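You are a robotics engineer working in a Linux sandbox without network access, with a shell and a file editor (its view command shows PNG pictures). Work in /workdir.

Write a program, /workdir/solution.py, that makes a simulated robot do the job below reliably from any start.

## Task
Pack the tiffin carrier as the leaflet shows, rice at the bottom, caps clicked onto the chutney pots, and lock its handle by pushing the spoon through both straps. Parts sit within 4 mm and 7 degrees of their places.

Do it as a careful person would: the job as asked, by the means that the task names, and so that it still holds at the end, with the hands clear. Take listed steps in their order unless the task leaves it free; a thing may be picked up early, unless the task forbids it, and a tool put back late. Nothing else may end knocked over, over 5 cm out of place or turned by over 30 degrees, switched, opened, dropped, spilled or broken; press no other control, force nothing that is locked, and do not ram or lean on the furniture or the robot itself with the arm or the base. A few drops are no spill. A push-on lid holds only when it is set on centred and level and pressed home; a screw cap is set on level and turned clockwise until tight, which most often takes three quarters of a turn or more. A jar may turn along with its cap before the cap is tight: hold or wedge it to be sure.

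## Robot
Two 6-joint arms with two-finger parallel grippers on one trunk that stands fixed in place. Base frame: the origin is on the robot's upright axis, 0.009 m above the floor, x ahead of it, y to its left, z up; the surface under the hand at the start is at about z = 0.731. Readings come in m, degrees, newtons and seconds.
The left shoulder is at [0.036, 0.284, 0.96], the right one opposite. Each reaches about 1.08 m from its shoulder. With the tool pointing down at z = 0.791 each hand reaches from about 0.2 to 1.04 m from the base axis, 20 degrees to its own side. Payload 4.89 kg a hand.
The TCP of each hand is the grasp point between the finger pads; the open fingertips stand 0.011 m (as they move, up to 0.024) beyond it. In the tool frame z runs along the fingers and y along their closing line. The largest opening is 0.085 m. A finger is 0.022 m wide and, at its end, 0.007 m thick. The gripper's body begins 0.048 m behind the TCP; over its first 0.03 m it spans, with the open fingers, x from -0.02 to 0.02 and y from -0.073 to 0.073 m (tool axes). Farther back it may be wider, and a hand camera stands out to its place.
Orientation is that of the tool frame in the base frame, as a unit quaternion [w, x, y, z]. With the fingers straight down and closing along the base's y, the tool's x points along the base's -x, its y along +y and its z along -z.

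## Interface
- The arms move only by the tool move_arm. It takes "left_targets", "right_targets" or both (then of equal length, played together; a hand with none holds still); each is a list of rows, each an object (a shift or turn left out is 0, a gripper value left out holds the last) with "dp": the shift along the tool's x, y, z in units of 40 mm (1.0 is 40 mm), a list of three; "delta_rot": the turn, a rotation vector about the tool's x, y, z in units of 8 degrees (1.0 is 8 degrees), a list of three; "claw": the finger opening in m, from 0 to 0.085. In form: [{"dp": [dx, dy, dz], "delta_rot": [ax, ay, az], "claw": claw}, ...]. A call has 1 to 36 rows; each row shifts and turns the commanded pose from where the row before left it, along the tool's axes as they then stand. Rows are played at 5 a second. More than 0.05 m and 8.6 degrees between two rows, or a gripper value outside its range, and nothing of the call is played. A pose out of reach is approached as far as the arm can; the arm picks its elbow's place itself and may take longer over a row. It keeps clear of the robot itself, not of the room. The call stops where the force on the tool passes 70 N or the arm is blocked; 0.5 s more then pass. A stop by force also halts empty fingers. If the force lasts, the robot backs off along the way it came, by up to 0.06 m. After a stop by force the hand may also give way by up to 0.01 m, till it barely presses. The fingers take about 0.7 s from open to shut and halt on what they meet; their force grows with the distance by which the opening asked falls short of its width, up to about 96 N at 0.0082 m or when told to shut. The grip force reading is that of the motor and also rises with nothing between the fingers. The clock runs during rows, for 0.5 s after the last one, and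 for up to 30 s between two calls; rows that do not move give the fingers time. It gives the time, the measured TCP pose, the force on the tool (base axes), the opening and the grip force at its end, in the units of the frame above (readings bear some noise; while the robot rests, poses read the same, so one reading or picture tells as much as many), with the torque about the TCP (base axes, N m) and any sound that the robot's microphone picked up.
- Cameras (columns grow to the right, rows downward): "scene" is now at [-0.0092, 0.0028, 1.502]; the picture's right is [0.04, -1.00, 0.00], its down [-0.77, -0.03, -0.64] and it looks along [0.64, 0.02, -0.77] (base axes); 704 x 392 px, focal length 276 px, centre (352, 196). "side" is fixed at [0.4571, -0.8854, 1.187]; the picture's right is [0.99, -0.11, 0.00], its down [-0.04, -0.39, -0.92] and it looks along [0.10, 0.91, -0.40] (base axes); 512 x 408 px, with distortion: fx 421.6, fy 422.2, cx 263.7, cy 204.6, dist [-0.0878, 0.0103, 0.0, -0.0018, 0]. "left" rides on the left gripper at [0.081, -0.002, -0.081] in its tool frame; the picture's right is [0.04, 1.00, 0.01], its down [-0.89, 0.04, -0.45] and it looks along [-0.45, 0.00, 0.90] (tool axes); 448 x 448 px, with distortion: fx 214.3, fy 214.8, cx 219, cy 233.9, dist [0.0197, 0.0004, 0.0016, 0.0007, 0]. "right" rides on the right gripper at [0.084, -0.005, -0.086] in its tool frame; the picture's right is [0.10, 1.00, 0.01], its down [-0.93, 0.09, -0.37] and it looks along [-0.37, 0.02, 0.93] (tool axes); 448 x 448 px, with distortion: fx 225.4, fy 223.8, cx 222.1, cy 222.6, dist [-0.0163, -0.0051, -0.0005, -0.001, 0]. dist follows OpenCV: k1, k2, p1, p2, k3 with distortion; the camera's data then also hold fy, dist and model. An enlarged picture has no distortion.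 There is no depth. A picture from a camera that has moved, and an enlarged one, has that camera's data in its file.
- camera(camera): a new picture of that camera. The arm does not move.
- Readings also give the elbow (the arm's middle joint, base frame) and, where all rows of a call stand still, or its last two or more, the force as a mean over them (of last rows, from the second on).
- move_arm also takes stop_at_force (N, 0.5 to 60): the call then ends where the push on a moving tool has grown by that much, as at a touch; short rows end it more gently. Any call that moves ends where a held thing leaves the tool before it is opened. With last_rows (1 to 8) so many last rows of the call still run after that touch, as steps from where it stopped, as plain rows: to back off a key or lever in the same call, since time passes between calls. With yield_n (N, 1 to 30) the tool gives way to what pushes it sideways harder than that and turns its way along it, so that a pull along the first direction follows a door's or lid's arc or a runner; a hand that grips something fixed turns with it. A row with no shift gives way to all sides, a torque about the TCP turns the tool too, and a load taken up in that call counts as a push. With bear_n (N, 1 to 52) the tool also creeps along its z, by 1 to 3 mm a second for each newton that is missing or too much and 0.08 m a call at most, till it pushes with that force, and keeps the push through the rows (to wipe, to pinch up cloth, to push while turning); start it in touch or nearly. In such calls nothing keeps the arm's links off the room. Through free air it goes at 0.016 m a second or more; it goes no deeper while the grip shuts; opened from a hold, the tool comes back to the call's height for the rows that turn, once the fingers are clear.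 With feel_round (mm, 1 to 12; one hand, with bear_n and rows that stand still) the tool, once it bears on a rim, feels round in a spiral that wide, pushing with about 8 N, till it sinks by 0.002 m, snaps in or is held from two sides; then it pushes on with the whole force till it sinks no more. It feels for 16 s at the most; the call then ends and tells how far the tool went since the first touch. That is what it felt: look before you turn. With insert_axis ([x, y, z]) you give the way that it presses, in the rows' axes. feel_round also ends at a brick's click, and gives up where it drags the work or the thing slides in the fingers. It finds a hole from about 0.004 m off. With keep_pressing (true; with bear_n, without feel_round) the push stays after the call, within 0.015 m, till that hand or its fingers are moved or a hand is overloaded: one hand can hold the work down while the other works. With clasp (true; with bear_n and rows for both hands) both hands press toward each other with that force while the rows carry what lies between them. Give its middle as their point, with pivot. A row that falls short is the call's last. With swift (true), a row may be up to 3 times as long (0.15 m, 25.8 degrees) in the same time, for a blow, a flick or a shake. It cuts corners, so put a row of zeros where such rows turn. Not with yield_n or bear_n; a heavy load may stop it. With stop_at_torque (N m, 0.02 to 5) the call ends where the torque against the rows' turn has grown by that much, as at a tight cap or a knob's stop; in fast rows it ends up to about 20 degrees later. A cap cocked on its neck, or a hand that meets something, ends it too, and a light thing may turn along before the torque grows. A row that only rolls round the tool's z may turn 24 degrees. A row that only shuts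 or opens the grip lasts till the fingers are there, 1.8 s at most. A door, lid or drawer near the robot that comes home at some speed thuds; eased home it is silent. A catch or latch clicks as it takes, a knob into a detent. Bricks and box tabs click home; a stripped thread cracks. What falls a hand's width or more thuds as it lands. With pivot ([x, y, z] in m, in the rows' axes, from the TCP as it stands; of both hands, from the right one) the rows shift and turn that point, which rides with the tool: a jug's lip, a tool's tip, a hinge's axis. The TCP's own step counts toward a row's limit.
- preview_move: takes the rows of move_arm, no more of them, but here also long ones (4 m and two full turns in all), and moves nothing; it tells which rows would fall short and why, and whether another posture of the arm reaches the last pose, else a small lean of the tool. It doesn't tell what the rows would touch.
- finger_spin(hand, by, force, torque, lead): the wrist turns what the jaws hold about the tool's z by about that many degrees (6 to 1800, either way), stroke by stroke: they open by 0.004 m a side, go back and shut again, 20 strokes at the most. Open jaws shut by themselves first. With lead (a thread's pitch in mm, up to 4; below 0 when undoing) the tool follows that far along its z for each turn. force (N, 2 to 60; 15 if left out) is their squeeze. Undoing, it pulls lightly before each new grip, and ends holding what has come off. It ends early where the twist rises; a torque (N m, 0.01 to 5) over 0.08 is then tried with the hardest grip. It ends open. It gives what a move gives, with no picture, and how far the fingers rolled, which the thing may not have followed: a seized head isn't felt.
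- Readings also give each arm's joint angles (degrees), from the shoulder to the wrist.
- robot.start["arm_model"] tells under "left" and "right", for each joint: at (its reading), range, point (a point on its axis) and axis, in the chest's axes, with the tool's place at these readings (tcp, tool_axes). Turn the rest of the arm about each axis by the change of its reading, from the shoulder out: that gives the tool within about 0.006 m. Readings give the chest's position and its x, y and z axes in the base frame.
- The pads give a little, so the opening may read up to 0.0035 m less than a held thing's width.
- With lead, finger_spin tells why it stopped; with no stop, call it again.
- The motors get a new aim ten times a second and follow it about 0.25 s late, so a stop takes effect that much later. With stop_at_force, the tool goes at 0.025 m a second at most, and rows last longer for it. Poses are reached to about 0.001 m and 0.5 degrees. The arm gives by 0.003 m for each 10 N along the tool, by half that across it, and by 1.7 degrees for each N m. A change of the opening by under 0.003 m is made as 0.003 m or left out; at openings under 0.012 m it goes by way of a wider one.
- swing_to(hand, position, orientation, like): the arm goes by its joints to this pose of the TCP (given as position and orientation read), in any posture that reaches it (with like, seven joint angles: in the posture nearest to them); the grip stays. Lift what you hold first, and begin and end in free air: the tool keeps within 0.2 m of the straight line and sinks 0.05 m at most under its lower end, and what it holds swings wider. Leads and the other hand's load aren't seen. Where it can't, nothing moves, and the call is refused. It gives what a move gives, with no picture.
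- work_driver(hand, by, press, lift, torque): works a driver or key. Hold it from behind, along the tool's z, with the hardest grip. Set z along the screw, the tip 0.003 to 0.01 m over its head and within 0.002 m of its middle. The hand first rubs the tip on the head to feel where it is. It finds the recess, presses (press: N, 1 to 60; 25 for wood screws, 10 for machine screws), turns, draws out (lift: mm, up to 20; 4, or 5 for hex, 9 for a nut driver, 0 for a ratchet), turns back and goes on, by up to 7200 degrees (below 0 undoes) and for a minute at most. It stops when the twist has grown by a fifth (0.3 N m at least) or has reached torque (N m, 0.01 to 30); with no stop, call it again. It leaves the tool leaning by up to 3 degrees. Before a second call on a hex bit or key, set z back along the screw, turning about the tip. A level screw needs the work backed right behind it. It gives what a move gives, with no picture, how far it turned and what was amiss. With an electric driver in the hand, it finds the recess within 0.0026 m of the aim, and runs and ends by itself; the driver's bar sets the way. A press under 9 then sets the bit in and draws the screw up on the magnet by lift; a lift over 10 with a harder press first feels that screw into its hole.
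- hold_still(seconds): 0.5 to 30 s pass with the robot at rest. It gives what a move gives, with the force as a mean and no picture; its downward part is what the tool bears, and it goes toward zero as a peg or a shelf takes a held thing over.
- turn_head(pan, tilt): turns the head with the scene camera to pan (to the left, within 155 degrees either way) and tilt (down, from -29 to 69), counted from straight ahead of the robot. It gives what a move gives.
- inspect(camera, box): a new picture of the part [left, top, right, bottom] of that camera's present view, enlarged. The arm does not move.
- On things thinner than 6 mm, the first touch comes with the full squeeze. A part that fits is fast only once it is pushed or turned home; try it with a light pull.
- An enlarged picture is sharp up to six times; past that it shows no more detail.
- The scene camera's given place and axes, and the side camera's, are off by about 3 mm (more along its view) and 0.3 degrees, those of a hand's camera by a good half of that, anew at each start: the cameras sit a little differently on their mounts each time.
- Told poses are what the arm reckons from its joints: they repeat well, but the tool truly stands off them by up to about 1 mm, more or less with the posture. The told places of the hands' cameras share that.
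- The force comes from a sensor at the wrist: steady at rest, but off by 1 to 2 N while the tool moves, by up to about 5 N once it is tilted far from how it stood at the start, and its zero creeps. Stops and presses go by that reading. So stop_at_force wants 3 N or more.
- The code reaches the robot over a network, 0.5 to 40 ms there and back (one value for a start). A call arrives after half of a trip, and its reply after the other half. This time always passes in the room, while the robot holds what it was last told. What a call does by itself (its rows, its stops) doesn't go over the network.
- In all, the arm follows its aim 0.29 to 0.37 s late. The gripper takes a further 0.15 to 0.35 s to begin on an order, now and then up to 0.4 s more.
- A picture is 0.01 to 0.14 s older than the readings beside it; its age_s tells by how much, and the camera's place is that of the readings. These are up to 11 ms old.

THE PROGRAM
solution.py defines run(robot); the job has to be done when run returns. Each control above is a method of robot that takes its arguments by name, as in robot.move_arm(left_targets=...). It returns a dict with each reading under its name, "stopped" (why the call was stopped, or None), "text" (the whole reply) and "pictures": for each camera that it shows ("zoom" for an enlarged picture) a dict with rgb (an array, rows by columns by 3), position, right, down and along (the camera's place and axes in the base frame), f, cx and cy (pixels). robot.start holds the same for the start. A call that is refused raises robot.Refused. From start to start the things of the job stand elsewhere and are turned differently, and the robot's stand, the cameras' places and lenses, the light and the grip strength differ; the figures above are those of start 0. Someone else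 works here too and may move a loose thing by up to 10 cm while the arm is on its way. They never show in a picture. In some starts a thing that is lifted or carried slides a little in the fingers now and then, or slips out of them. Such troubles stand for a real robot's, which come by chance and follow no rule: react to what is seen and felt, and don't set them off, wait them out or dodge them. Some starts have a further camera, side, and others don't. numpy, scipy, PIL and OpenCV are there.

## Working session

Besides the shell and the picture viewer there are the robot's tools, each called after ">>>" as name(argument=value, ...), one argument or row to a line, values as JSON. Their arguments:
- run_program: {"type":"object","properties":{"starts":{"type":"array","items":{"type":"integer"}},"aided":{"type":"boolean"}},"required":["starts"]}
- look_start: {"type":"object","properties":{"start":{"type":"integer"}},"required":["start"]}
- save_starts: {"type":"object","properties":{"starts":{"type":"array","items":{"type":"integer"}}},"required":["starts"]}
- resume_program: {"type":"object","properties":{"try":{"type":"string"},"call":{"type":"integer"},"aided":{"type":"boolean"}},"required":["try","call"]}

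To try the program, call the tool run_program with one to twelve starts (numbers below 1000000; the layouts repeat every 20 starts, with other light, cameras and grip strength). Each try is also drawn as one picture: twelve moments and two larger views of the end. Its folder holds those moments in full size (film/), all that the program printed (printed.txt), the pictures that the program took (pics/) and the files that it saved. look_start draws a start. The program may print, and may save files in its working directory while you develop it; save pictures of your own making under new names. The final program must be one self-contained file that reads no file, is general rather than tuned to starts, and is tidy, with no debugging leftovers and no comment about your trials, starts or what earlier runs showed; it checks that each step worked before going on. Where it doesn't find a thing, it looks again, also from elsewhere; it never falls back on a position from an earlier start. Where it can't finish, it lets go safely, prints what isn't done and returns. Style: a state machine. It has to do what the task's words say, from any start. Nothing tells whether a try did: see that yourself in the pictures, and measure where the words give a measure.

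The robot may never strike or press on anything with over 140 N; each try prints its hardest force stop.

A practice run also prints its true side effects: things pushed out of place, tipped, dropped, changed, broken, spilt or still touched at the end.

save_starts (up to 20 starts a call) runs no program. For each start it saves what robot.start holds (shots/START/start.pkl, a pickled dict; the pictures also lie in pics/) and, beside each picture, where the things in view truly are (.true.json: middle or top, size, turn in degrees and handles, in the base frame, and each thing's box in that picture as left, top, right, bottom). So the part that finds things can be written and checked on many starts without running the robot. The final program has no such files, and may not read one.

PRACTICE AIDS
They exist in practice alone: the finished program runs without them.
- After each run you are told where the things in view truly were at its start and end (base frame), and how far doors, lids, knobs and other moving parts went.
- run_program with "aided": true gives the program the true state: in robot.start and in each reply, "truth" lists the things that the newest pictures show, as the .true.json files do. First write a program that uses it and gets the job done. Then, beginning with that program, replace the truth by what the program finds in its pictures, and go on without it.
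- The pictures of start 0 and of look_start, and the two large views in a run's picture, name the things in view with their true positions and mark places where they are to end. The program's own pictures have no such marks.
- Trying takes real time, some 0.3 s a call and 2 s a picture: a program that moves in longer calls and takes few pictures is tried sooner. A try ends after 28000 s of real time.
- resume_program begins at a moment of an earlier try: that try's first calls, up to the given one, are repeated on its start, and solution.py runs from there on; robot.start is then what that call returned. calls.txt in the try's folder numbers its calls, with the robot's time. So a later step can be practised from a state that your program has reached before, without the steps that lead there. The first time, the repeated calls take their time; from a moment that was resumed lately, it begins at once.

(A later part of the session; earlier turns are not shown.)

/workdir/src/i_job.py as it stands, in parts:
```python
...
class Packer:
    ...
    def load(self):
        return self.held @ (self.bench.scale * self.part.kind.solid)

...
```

View /workdir/tmp/a.png

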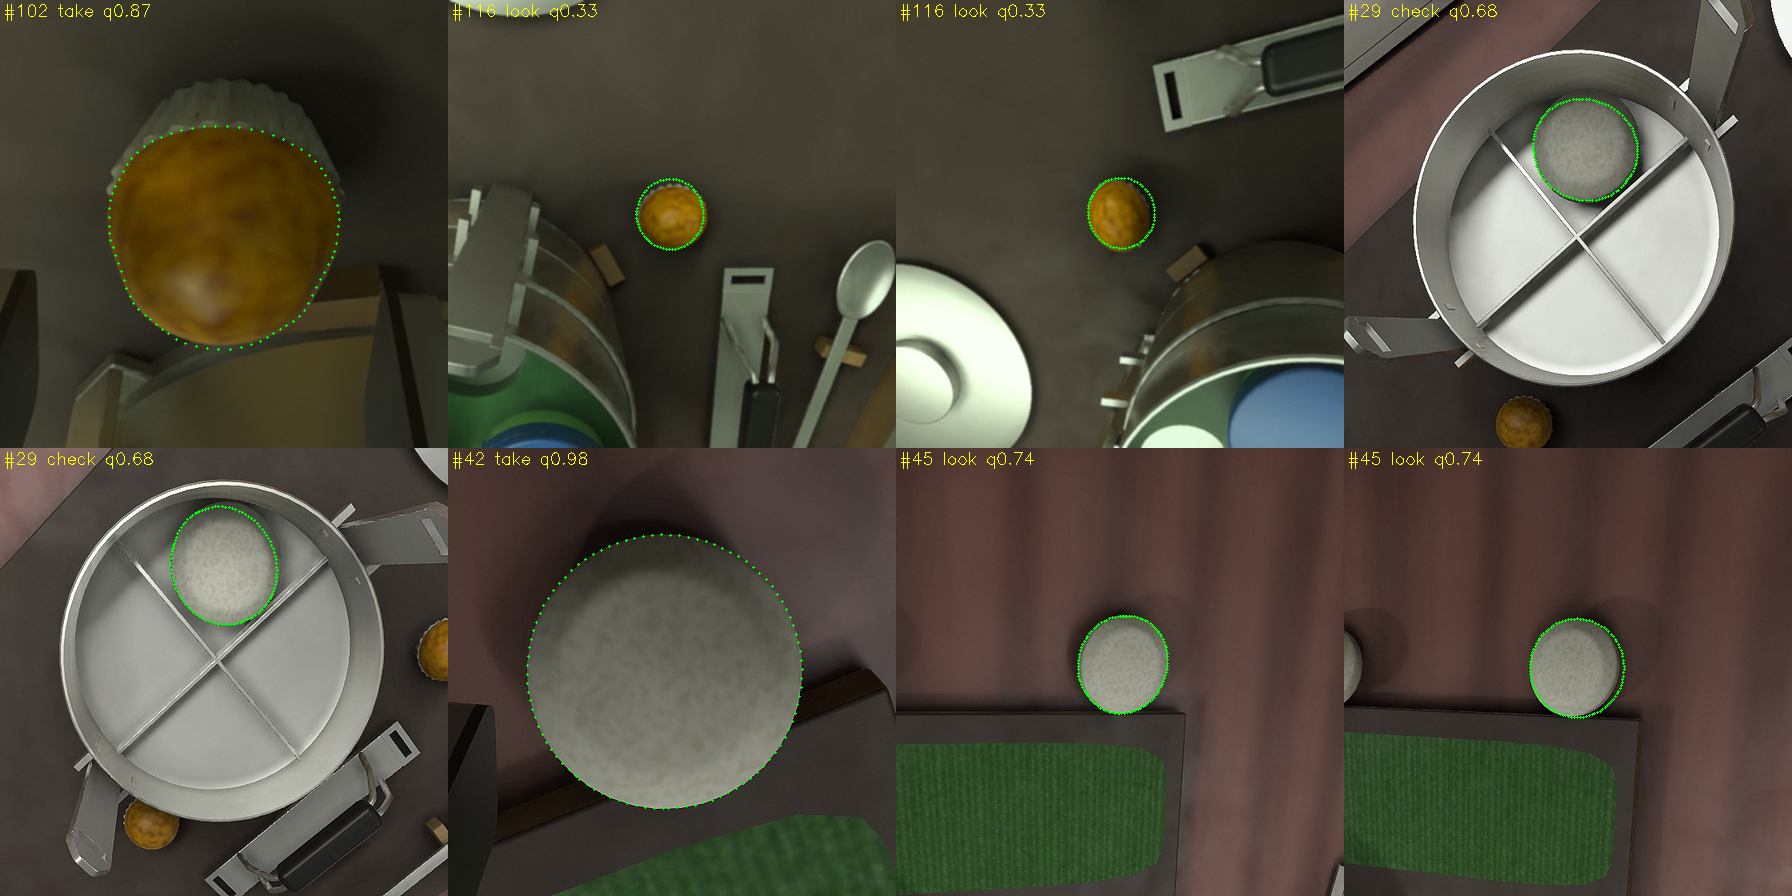

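```bash
cd /workdir && cat > tools/q.py <<'E'
# python tools/q.py RUNGLOB : soft closings (asked squeeze / w-asked / g / duration), then g after lift and at release
import sys; sys.path.insert(0,'/workdir/tools')
from d import *
for r in sorted(glob.glob('/workdir/runs/'+sys.argv[1]+'*')):
    L=pickle.load(open(r+'/log.pkl','rb')); gm=max(max(e[2].get('left_grip_force',0),e[2].get('right_grip_force',0)) for e in L[0]); print(r[14:],gm)
    for F in L[1]:
        if F['who']=='take' and F['kind'] in('idli','laddu'):
            W=(45.9 if F['kind']=='idli' else 31.5)*F['scale']; out=[]; last=None
            for i in range(F['views'][0][0]+1,len(L[0])):
                n,kw,q=L[0][i]
                if n!='move_arm': break
                h='left' if 'left_targets' in kw else 'right'; row=kw[h+'_targets'][0]
                w,g=1000*q[h+'_gripper_width'],q[h+'_grip_force']
                if 'claw' in row and 1000*row['claw']<W+.6: out.append('%.1f/%.1f/%.1f/%.1fs%s'%(W-1000*row['claw'],w-1000*row['claw'],g,q['time_s']-L[0][i-1][2]['time_s'],'!' if q['stopped'] else ''))
                elif out and 'claw' not in row and row: last=(W-w,g)
            if out: print('  ',F['kind'][0],h[0],*out[:4],'-> %.1f %.1f'%last if last else '')
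E
python tools/q.py '0[12][9814]'
```

```text
Traceback (most recent call last):
  File "/workdir/tools/q.py", line 5, in <module>
    L=pickle.load(open(r+'/log.pkl','rb')); gm=max(max(e[2].get('left_grip_force',0),e[2].get('right_grip_force',0)) for e in L[0]); print(r[14:],gm)
                                               ~~~^^^^^^^^^^^^^^^^^^^^^^^^^^^^^^^^^^^^^^^^^^^^^^^^^^^^^^^^^^^^^^^^^^^^^^^^^^^^^^^^^
  File "/workdir/tools/q.py", line 5, in <genexpr>
    L=pickle.load(open(r+'/log.pkl','rb')); gm=max(max(e[2].get('left_grip_force',0),e[2].get('right_grip_force',0)) for e in L[0]); print(r[14:],gm)
                                                       ^^^^^^^^
AttributeError: 'str' object has no attribute 'get'
```

```bash
cd /workdir && python tools/q.py '01[89]'; python tools/q.py '02[14]'
```

```text
018_start0 93.0
   i r 2.2/0.4/4.5/1.5s -> 1.8 5.0
   i l 2.2/-0.2/9.9/1.4s -> 2.4 9.7
   i l 2.2/0.7/3.9/1.4s -> 1.5 3.7
018_start1 67.6
   i l 2.2/-0.3/8.0/1.4s -> 2.5 8.8
019_start0 92.5
   i l 2.2/0.9/2.0/1.4s 2.6/1.0/3.8/1.0s -> 1.6 3.4
   i l 2.2/0.9/3.3/1.5s -> 1.3 2.8
   i r 2.2/0.9/1.6/1.5s 2.6/1.0/3.8/1.4s -> -10.3 0.0
   i r 2.2/0.6/3.5/1.5s -> 1.6 2.7
   i l 2.2/0.3/9.0/1.5s -> 1.9 9.4
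   l r 1.0/1.0/3.7/1.0s -> -0.0 3.9
   l l 1.0/1.0/3.5/1.4s -> -0.0 3.4
019_start1 71.1
   i l 2.2/0.7/1.3/1.5s 2.6/0.4/3.0/1.5s 3.0/0.8/4.2/1.2s -> 2.2 4.1
   i l 2.2/0.7/2.5/1.4s 2.6/0.4/3.9/1.5s -> 2.2 3.5
   i r 2.2/-0.3/7.6/1.5s -> 2.5 7.8
   i l 2.2/0.7/2.6/1.5s 2.6/0.4/3.7/1.5s -> 2.2 4.0
   i l 2.2/0.7/2.2/1.4s 2.6/0.4/3.8/1.5s -> 2.2 3.5
   i r 2.2/1.1/2.5/1.2s 2.6/1.1/4.1/1.4s -> 1.5 4.3
   l l 1.0/0.9/4.1/1.5s -> 0.1 3.7
   l r 1.0/0.5/8.9/1.5s -> 1.2 9.3
021_start2 87.6
   i l 2.4/0.7/2.4/1.1s 2.8/0.6/4.1/1.5s -> 2.2 3.8
   i l 2.4/1.2/3.5/1.5s -> 1.2 3.5
   i l 2.4/1.2/2.7/1.5s 2.8/1.1/4.9/1.5s -> 1.7 4.0
021_start3 68.0
   i r 2.4/1.0/3.0/1.6s 2.8/0.9/4.1/1.7s -> 1.9 4.0
   i l 2.4/-0.3/7.1/1.6s -> 2.7 7.0
   i l 2.4/1.3/3.2/1.6s -> 1.4 3.3
021_start4 45.8
   i l 2.4/1.0/2.5/1.5s 2.8/1.1/3.3/1.6s -> 1.7 3.4
   i l 2.4/1.3/2.9/1.6s 2.8/1.4/3.9/1.1s -> 1.4 3.5
   i l 2.4/-1.4/31.5/1.5s -> 1.4 2.4
   i l 2.4/1.0/2.4/1.8s! 2.8/1.1/2.7/1.5s 3.2/1.5/3.9/1.1s -> 1.7 4.0
   l r 1.0/0.5/6.9/1.5s -> 0.5 7.5
   l l 1.0/2.8/0.1/1.5s 1.4/1.2/2.8/1.6s 1.8/1.3/3.3/1.5s -> 0.5 3.2
021_start9 0.3
024_start2 87.5
   i l 2.4/0.7/2.4/1.4s 2.8/0.6/4.7/1.2s -> 2.2 4.7
   i l 2.4/0.7/3.9/1.3s -> 1.7 4.0
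   i l 2.4/0.7/3.6/1.3s -> 1.7 3.8
   i l 2.4/9.9/0.5/1.8s! 2.8/0.3/10.7/1.4s -> 2.5 9.9
024_start3 71.4
   i r 2.4/1.0/3.3/1.3s -> 1.4 3.5
   i l 2.4/-0.3/8.8/1.4s -> 2.7 8.9
   i l 2.4/1.3/3.7/1.5s -> 1.1 2.5
   i l 2.4/1.0/3.7/1.3s -> 1.4 3.4
   l l 1.0/0.7/3.7/1.3s -> 0.3 2.8
   l l 1.0/1.0/1.7/1.7s 1.4/1.1/3.8/1.3s -> 0.3 3.4
024_start5 27.7
   i l 2.4/0.4/0.1/2.0s! 2.8/1.2/3.5/1.2s -> 1.3 3.6
   i l 2.4/1.1/2.7/1.3s 2.8/5.0/1.7/2.3s! 3.2/1.6/4.0/1.9s -> 1.6 4.2
   i l 2.4/1.1/3.2/1.9s! -> 1.3 2.6
   i l 2.4/0.8/3.0/1.3s 2.8/1.2/2.7/1.2s 3.2/1.2/3.8/2.2s -> 2.0 3.5
   l l 1.0/1.6/3.2/1.2s -> -0.6 3.8
   l r 1.0/1.6/3.3/2.0s! -> -0.6 2.4
024_start6 47.9
   i l 2.4/1.1/2.2/1.2s 2.8/1.0/3.3/1.9s -> 1.8 3.1
   i l 2.4/1.1/2.6/1.2s 2.8/1.5/3.9/1.2s -> 1.3 3.5
   i l 2.4/0.3/0.1/1.8s! 2.8/-0.5/0.0/1.4s 3.2/0.4/0.4/1.4s 3.6/0.8/0.2/1.4s -> -10.0 0.0
   i l 2.4/0.3/0.1/1.9s! 2.8/0.0/0.3/1.2s 3.2/0.4/0.0/1.7s 3.6/0.8/0.0/1.6s -> -10.0 0.1
   i l 2.4/0.6/0.6/1.2s 2.8/0.2/0.7/1.6s 3.2/0.4/1.8/1.6s 3.6/0.8/1.3/1.9s -> -10.2 0.1
   i l 2.4/-0.4/0.1/1.2s 2.8/0.0/0.1/1.3s 3.2/0.4/0.1/1.6s 3.6/-0.2/0.0/1.7s -> -10.2 0.2
   i l 2.4/-0.2/0.5/1.3s 2.8/0.2/0.1/1.4s 3.2/0.6/0.0/1.5s 3.6/0.8/1.5/1.4s -> -10.7 0.1
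   i l 2.4/0.3/1.0/1.4s 2.8/0.0/0.5/1.6s 3.2/0.4/0.1/1.6s 3.6/-0.2/0.8/1.5s -> -10.2 0.2
   i l 2.4/-0.2/1.2/1.3s 2.8/0.2/0.0/1.8s 3.2/0.6/0.1/1.7s 3.6/0.3/1.5/1.6s -> -10.7 0.1
   i l 2.4/0.3/1.0/1.9s 2.8/0.0/1.4/1.4s 3.2/-0.1/0.0/1.4s 3.6/0.8/0.0/1.6s -> -10.0 0.0
024_start7 91.7
   i l 2.4/0.7/3.9/1.3s -> 1.9 4.7
   i l 2.4/0.5/12.7/1.4s -> 1.9 12.9
   i r 2.4/1.3/3.0/1.6s 2.8/1.1/9.2/1.9s! -> 1.7 6.7
   i l 2.4/0.7/3.5/1.4s -> 1.7 3.4
   l l 1.0/-0.0/0.1/1.8s! 1.4/-0.2/0.1/1.2s 1.8/0.2/0.0/1.2s 2.2/0.6/0.0/1.2s -> -16.0 0.1
   l l 1.0/0.8/2.8/1.2s 1.4/0.9/4.3/1.2s -> 0.5 4.0
024_start8 72.6
   i r 2.4/0.5/3.3/1.2s -> 1.9 2.7
   i l 2.4/0.9/2.6/1.6s 2.8/0.9/3.9/1.2s -> 1.9 4.5
   i l 2.4/0.9/3.4/1.5s -> 1.5 3.6
   i l 2.4/0.5/4.4/1.2s -> 1.9 4.1
024_start9 30.9
```

```bash
cd /workdir && ls && wc -l src/*.py dev/*.py
```

```text
dev
exp
pics
runs
shots
solution.py
src
start0
tmp
tools
   98 src/a_geometry.py
   45 src/b_gripper.py
   60 src/c_view.py
  214 src/d_parts.py
  229 src/e_sight.py
  101 src/f_bench.py
  149 src/g_arm.py
  213 src/h_plan.py
  461 src/i_job.py
   44 dev/collect.py
  128 dev/log.py
 1742 total
```

```bash
cd /workdir && cat src/a_*.py src/b_*.py src/c_*.py
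```

```text
"""Packs the tiffin carrier as its leaflet shows and locks the handle with the spoon.

Lengths are in millimetres and angles in degrees, in the robot's base frame. A part's own frame has its origin in
the middle of its foot, z up, and x along its straps, lugs or length. Sizes are nominal: the cameras measure the
one factor by which the set at hand differs from them.
"""
from dataclasses import dataclass, field, replace
from enum import Enum, auto
from functools import lru_cache, partial
from itertools import product
from operator import attrgetter

import cv2
import numpy as np
from scipy.spatial.transform import Rotation


class Trouble(Exception):
    """A step did not go as it should."""


# ---------------------------------------------------------------------------------------------------- geometry

UP = np.array([0.0, 0.0, 1.0])


class Pose:
    """A rigid placement. It is applied to another pose, or to points, with @."""

    def __init__(self, p=(0, 0, 0), axes=np.eye(3)):
        self.p = np.array(p, float)
        self.axes = np.array(axes, float)

    def __matmul__(self, other):
        if isinstance(other, Pose):
            return Pose(self.p + self.axes @ other.p, self.axes @ other.axes)
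        return np.asarray(other) @ self.axes.T + self.p

    def inverse(self):
        return Pose(-self.p @ self.axes, self.axes.T)

    def moved(self, step):
        return Pose(self.p + step, self.axes)

    def raised(self, height):
        return self.moved(UP * height)

    def levelled(self):
        return Pose(self.p, turn(z=self.yaw).axes)

    @property
    def yaw(self):
        """The turn about the upright that remains once the tilt is taken out."""
        a = self.axes
        return np.degrees(np.arctan2(a[1, 0] - a[0, 1], a[0, 0] + a[1, 1]))

    @property
    def tilt(self):
        return np.degrees(np.arccos(np.clip(self.axes[2, 2], -1, 1)))

    @property
    def rotation(self):
        return Rotation.from_matrix(self.axes).as_rotvec(degrees=True)


def shift(x=0.0, y=0.0, z=0.0):
    return Pose((x, y, z))


def turn(x=0.0, y=0.0, z=0.0):
    return Pose(axes=cv2.Rodrigues(np.radians([x, y, z]))[0])


def down(yaw=0.0, pitch=0.0):
    """The tool pointing down, turned about the upright and then leant about its closing line."""
    return turn(z=yaw) @ turn(y=180 + pitch)


def unit(vectors):
    return vectors / (np.linalg.norm(vectors, axis=-1, keepdims=True) + 1e-12)


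def wrap(angle, period=360):
    return (angle + period / 2) % period - period / 2


def apart(a, b):
    """The distance of two points as seen from above."""
    return np.linalg.norm((np.asarray(a) - b)[..., :2], axis=-1)


def circle(radius, z, count):
    angles = np.linspace(0, 2 * np.pi, count, endpoint=False)
    return np.c_[radius * np.cos(angles), radius * np.sin(angles), np.full(count, z)]


def lattice(xs, ys, zs):
    return np.stack(np.meshgrid(xs, ys, zs, indexing="ij"), -1).reshape(-1, 3).astype(float)


# ----------------------------------------------------------------------------------------------------- gripper

WIDE_OPEN = 85.0


def finger_reach(opening):
    """How far the fingertips stand beyond the TCP: they swing on links."""
    return np.sqrt(57.5 ** 2 - (opening / 2 - 5.7) ** 2) - 33


@lru_cache(8)
def gripper_boxes(opening):
    """The hand as boxes in the tool frame, indexed by box, axis and (low, high)."""
    y, z = opening / 2, finger_reach(opening)
    finger = [(-11, 11, y, y + 7.5, z - 38, z),
              (-7.5, 7.5, y + 7.5, y + 12, z - 38, z - 6),
              (-7.5, 7.5, y + 7.5, y + 14, z - 38, z - 9),
              (-13, 13, y + 1, y + 16, z - 60, z - 38),
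              (-7.5, 7.5, y + 14, y + 33, z - 60, z - 42),
              (-18, 18, 5, y + 12, -88, z - 60),
              (-6, 6, y + 12, y / 2 + 54, -58, z - 60),
              (-6, 6, 20, 71, -86, -55)]
    mirrored = [(x0, x1, -y1, -y0, z0, z1) for x0, x1, y0, y1, z0, z1 in finger]
    body = [(-13, 13, -43, 43, -110, -50), (-55, -30, -17, 17, -123, -81),
            (-38, 38, -22, 22, -240, -99), (-22, 22, -38, 38, -240, -99), (-31, 31, -31, 31, -240, -99)]
    camera = [(62, 104, -19, 19, -120, -79), (35, 75, -8, 8, -128, -101)]
    return np.array(finger + mirrored + body + camera, np.float32).reshape(-1, 3, 2)


def lowest_point(tool, opening):
    return tool.p[2] + (gripper_boxes(opening) * tool.axes[2][:, None]).min(axis=2).sum(axis=1).min()


def clearances(obstacles, tool, opening):
    """The hand's distance from each set of points, as far as 20, leaving out what lies well below it."""
    boxes, floor = gripper_boxes(opening), lowest_point(tool, opening) - 1.5
    distances = np.full(len(obstacles), 20.0)
    for index, points in enumerate(obstacles):
        local = tool.inverse() @ points[points[:, 2] > floor]
        local = local[np.all(np.abs(local - (25, 0, -105)) < (100, 95, 155), axis=1), None].astype(np.float32)
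        gaps = np.maximum(np.maximum(boxes[:, :, 0] - local, local - boxes[:, :, 1]), 0)
        distances[index] = np.sqrt(np.einsum("ijk,ijk->ij", gaps, gaps).min(initial=400))
    return distances


# ---------------------------------------------------------------------------------------------------- pictures

def camera_pose(picture):
    axes = np.array([picture["right"], picture["down"], picture["along"]]).T
    return Pose(1000 * np.array(picture["position"]), Rotation.from_matrix(axes).as_matrix())


class View:
    """An undistorted picture, where it was taken from, and the hand that may hide some of it."""

    def __init__(self, picture, correction, tool=None, opening=None):
        self.rgb = picture["rgb"]
        self.tones = cv2.GaussianBlur(16 * np.sqrt(self.rgb.astype(np.float32) + 8), (0, 0), 0.8)
        self.pose = camera_pose(picture) @ correction
        self.focal = picture["f"]
        self.middle = np.array([picture["cx"], picture["cy"]]) - 0.5
        self.hidden = np.zeros(self.rgb.shape[:2], np.uint8)
        for box in gripper_boxes(opening)[:17] if tool else ():
            corners = self.pixels(tool @ lattice(*(box + (-1, 1))))
            cv2.fillConvexPoly(self.hidden, cv2.convexHull(np.clip(corners, -3e4, 3e4).astype(np.int32)), 1)

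    def pixels(self, points):
        local = self.pose.inverse() @ points
        return self.focal * local[..., :2] / np.maximum(local[..., 2:], 1) + self.middle

    def sample(self, image, points):
        """The image's values at a two-dimensional array of points."""
        where = self.pixels(points).astype(np.float32)
        return cv2.remap(image, where, None, cv2.INTER_LINEAR, borderMode=cv2.BORDER_REPLICATE)

    def pixel_size(self, point):
        return max((self.pose.inverse() @ point)[2], 30) / self.focal

    def shows(self, points):
        """Which points lie in the picture and not behind the fingers."""
        where = self.pixels(points)
        inside = np.all((where > 3) & (where < np.array(self.rgb.shape[1::-1]) - 4), axis=-1)
        where = (where * inside[..., None]).astype(int)
        return inside & (self.hidden[where[..., 1], where[..., 0]] == 0)


class Camera:
    """Takes enlarged pictures of a place. It rides on a hand or stands still."""

    def __init__(self, robot, name, carrier=Pose()):
        self.robot, self.name = robot, name
        self.lens = robot.camera(camera=name)["pictures"][name]
        self.mount = carrier.inverse() @ camera_pose(self.lens)
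        self.correction = Pose()

    def view(self, point, radius, tool=None, opening=None):
        x, y, depth = ((tool or Pose()) @ self.mount @ self.correction).inverse() @ point
        size = np.array(self.lens["rgb"].shape[1::-1])
        half = size * np.clip(self.lens["f"] * radius / depth / size.min(), 1 / 12, 1 / 2)
        middle = self.lens["f"] * np.array([x, y]) / depth + (self.lens["cx"], self.lens["cy"])
        middle = np.clip(middle, half, size - half)
        box = [int(round(edge)) for edge in np.r_[middle - half, middle + half]]
        return View(self.robot.inspect(camera=self.name, box=box)["pictures"]["zoom"], self.correction, tool, opening)
```

```bash
cd /workdir && cat src/d_*.py
```

```text
# ------------------------------------------------------------------------------------------------------- parts

TIN_RADIUS, TIN_HEIGHT, TIN_WALL, TIN_FLOOR, TIN_PITCH = 63.6, 47.0, 1.25, 4.5, 43.0
FRAME_FLOOR, STRAP_AT, STRAP_TOP, SLOT_SILL = 3.3, 67.6, 172.6, 155.3
BOARD_HEIGHT, DIVIDER_TOP, LINER_TOP, POT_HEIGHT, LID_HEIGHT = 11.3, 14.0, 12.5, 27.0, 18.0


@dataclass
class Outline:
    """Edge points with their tangents.

    Seen from the eye, the part's own colour lies left of an outer edge (sense 1), right of an inner edge (-1), and
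    on either side of an edge of sense 0.
    """
    points: np.ndarray
    tangents: np.ndarray
    sense: np.ndarray

    def __add__(self, other):
        return Outline(np.r_[self.points, other.points], np.r_[self.tangents, other.tangents],
                       np.r_[self.sense, other.sense])

    def __getitem__(self, which):
        return Outline(self.points[which], self.tangents[which], self.sense[which])

    def placed(self, pose, scale=1.0):
        return Outline(pose @ (scale * self.points), self.tangents @ pose.axes.T, self.sense)

    def both_ends(self):
        return self + self.placed(turn(z=180))

    def inner(self):
        return Outline(self.points, self.tangents, -self.sense)

    def either_side(self):
        return Outline(self.points, self.tangents, 0 * self.sense)


def trace(corners, spacing=2.0, closed=False):
    corners = np.array(corners, float)
    if closed:
        corners = np.r_[corners, corners[:1]]
    sides = np.diff(corners, axis=0)
    marks = np.r_[0, np.cumsum(np.linalg.norm(sides, axis=1))]
    count = int(marks[-1] / spacing) + 1
    along = (np.arange(count) + 0.5) * marks[-1] / count
    side = np.searchsorted(marks, along) - 1
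    tangents = unit(sides[side])
    return Outline(corners[side] + tangents * (along - marks[side])[:, None], tangents, np.ones(count))


def flat(corners, z, spacing=2.0, closed=False):
    return trace([(x, y, z) for x, y in corners], spacing, closed)


def ring(radius, z, spacing=2.0):
    return trace(circle(radius, z, 180), spacing, closed=True)


def silhouette(points, eye, spacing=1.5):
    """The outline of the convex solid that the points span."""
    toward = unit(eye - points.mean(axis=0))
    right = unit(np.cross((0, 1, 0), toward))
    seen = (points - eye) @ np.c_[right, np.cross(toward, right)] / ((eye - points) @ toward)[:, None]
    return trace(points[cv2.convexHull(np.float32(1000 * seen), returnPoints=False)[:, 0]], spacing, closed=True)


def revolved(profile):
    return np.vstack([circle(radius, z, 60) for radius, z in profile])


def rim(radius, wall, z, spacing):
    return ring(radius, z, spacing) + ring(radius - wall, z, spacing).inner()


TIN_RIM = rim(TIN_RADIUS, TIN_WALL, TIN_HEIGHT, 3.5)
LUG_TOP = flat([(65.5, -1.45), (74.3, -1.45), (74.3, 1.45), (65.5, 1.45)], 0, 1.2)
LUG_BODY = lattice((62, 74.3), (-1.45, 1.45), (-9.8, 0))
LUG_PLACES = [turn(z=yaw) @ shift(0, y, TIN_HEIGHT - 9.8) for yaw, y in product((0, 180), (-10.8, 10.8))]


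def tin_outline(eye):
    outline = TIN_RIM
    for place in LUG_PLACES:
        sides = silhouette(LUG_BODY, place.inverse() @ eye).either_side()
        lug = (LUG_TOP + sides[(sides.points[:, 2] < -0.5) & (sides.points[:, 0] > 65)]).placed(place)
        rays = eye - lug.points
        outline += lug[apart(lug.points + rays * (TIN_HEIGHT - lug.points[:, 2:]) / rays[:, 2:], 0) > TIN_RADIUS + 1]
    return outline


def strap_outline(eye, lowest, spacing):
    faces = STRAP_AT + np.array([-1.4, 1.4])
    corners = np.r_[lattice(faces, (-8.25, 8.25), (lowest, STRAP_TOP - 7.8)), lattice(faces, (-3.5, 3.5), STRAP_TOP)]
    strap = silhouette(corners, eye, spacing).either_side()
    return strap[strap.points[:, 2] > lowest + 1]


def straps_outline(eye, lowest=SLOT_SILL - 6, spacing=0.8):
    half_turn = turn(z=180)
    return strap_outline(eye, lowest, spacing) + strap_outline(half_turn @ eye, lowest, spacing).placed(half_turn)


def frame_outline(eye):
    floor = ring(61.6, FRAME_FLOOR, 3)
    chock = flat([(64, -9.5), (72, -9.5), (72, 9.5), (64, 9.5)], 5.7)
    chocks = (chock.placed(turn(z=45)) + chock.placed(turn(z=-45))).both_ends()
    return floor[np.abs(floor.points[:, 1]) > 10] + chocks + straps_outline(eye, FRAME_FLOOR, 4)


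def leaflet_outline(eye):
    return trace([(40, 209, 50), (0, 209, -8), (0, -209, -8), (40, -209, 50)], 4)


IDLI_BODY = revolved([(14, 0), (19.6, 2.8), (22.1, 6), (22.95, 11.7), (22.4, 13.8), (20.4, 16.1), (16.3, 18.7), (9, 21)])
CAP_BODY = revolved([(24.4, 0), (24.4, 9.8), (23.4, 11)])
LADDU_BALL = revolved([(14.6, 11.8), (15.4, 15), (15, 18.5), (11.7, 26.6), (7.5, 30.7), (3, 32)])


def pot_outline(eye):
    return rim(21.6, 1.0, POT_HEIGHT, 1.5)


def lid_outline(eye):
    return ring(64, 5.5, 3) + ring(23, LID_HEIGHT).either_side()


def handle_outline(eye):
    end = flat([(20, -12.25), (73.6, -12.25), (73.6, 12.25), (20, 12.25)], 4.0)
    slot = flat([(65.35, -9), (69.85, -9), (69.85, 9), (65.35, 9)], 4.0, 1.2, closed=True).inner()
    return (end + slot).both_ends()


def spoon_outline(eye):
    stem = flat([(55, 4.25), (-90, 4.25)], 4.2, 3) + flat([(-90, -4.25), (55, -4.25)], 4.2, 3)
    tip = flat([(-90, 4.25), (-99, 2), (-99, -2), (-90, -4.25)], 4.2, 0.4)
    bowl = trace(circle(1, 3.0, 60) * (20.7, 14.4, 1) + (78, 0, 0), 1.2, closed=True)
    return stem + tip + bowl[bowl.points[:, 0] > 58]


def span(low, high, spacing=6.0):
    return np.linspace(low, high, int((high - low) / spacing) + 2)


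def disc(radius, z):
    points = lattice(span(-radius, radius), span(-radius, radius), z)
    return np.r_[points[apart(points, 0) < radius], ring(radius, z, 4).points]


def tin_solid(filling):
    rings = [(TIN_RADIUS - TIN_WALL / 2, z) for z in span(5, TIN_HEIGHT, 10)]
    return np.vstack([disc(60, filling)] + [ring(radius, z, 4).points for radius, z in rings] +
                     [lattice((-74, -69, 69, 74), (-12, 12), (28, 37))])


FRAME_SOLID = np.r_[disc(72, 5.7), lattice((-69, -66.2, 66.2, 69), span(-8.25, 8.25), span(0, STRAP_TOP))]
LEAFLET_SOLID = turn(y=-56).moved((-10, 0, -10)) @ lattice(span(0, 320, 10), span(-218, 218, 10), 0)
HANDLE_SOLID = np.vstack([lattice(span(-x, x), (-y, y), z)
                          for x, y, z in ((73.6, 12.3, 5), (46, 12, 18), (39, 10, 32), (31, 8, 44), (31, 8, 55))])
SPOON_SOLID = np.r_[spoon_outline(UP).points, lattice((-76, 34), span(-15, 15), 2)]
BOARD_SOLID = lattice(span(-375, 375), span(-95, 224), 0)

PALE, WARM, BLUE = np.array([0.25, 0.3, 0.45]), np.array([0.6, 0.1, -0.7]), np.array([-0.6, 0.0, 0.6])


@dataclass(eq=False)
class Kind:
    """What the parts of one sort have in common."""
    name: str
    outline: callable           # its edges as seen from a point
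    solid: np.ndarray           # points on its surface, for keeping clear of it
    radius: float
    level: float                # the height of its outline
    period: int = 0             # the turn after which it looks the same, 0 if it is round
    yaws: range = range(1)      # the turns to try when spotting it
    tint: np.ndarray = field(default_factory=lambda: PALE)

    def seen(self, pose, scale, eye):
        return self.outline(pose.inverse() @ eye / scale).placed(pose, scale)

    @property
    def small(self):
        return self.radius < 30

    @property
    def plain(self):
        """The kind without the details that are too small to spot it by."""
        return ANY_TIN if self in TINS else self

    @property
    def on_any_ground(self):
        """The kind as it is sought in front of steel or paper, where a pale part may be the darker one."""
        if self not in (IDLI, LID, HANDLE, SPOON):
            return self
        return replace(self, outline=lambda eye: self.outline(eye).either_side())


LEAFLET = Kind("leaflet", leaflet_outline, LEAFLET_SOLID, 209, 0, 360, range(-24, 25, 2))
FRAME = Kind("frame", frame_outline, FRAME_SOLID, 72, FRAME_FLOOR, 180, range(60, 121, 3))
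STRAPS = Kind("straps", straps_outline, FRAME_SOLID, 72, SLOT_SILL, 180)
ANY_TIN = Kind("tin", lambda eye: TIN_RIM, TIN_RIM.points, 74, TIN_HEIGHT)
RICE_TIN = Kind("rice tin", tin_outline, tin_solid(32.6), 74, TIN_HEIGHT, 180)
QUARTERED_TIN = Kind("quartered tin", tin_outline, tin_solid(DIVIDER_TOP), 74, TIN_HEIGHT, 180)
GREEN_TIN = Kind("green tin", tin_outline, tin_solid(LINER_TOP), 74, TIN_HEIGHT, 180)
LID = Kind("lid", lid_outline, np.r_[disc(64, 6.5), disc(40, 9.5), disc(23, LID_HEIGHT)], 64, 5.5)
HANDLE = Kind("handle", handle_outline, HANDLE_SOLID, 75, 4, 180, range(0, 180, 4))
SPOON = Kind("spoon", spoon_outline, SPOON_SOLID, 99, 4, 360, range(0, 360, 3))
CAP = Kind("cap", partial(silhouette, CAP_BODY), CAP_BODY, 24.5, 5.5, tint=BLUE)
POT = Kind("pot", pot_outline, revolved([(21.5, z) for z in (3, 11, 19, POT_HEIGHT)]), 21.5, POT_HEIGHT)
IDLI = Kind("idli", partial(silhouette, IDLI_BODY), IDLI_BODY, 23, 10.5)
LADDU = Kind("laddu", partial(silhouette, LADDU_BALL), LADDU_BALL, 16, 18, tint=WARM)
TINS = RICE_TIN, QUARTERED_TIN, GREEN_TIN
```

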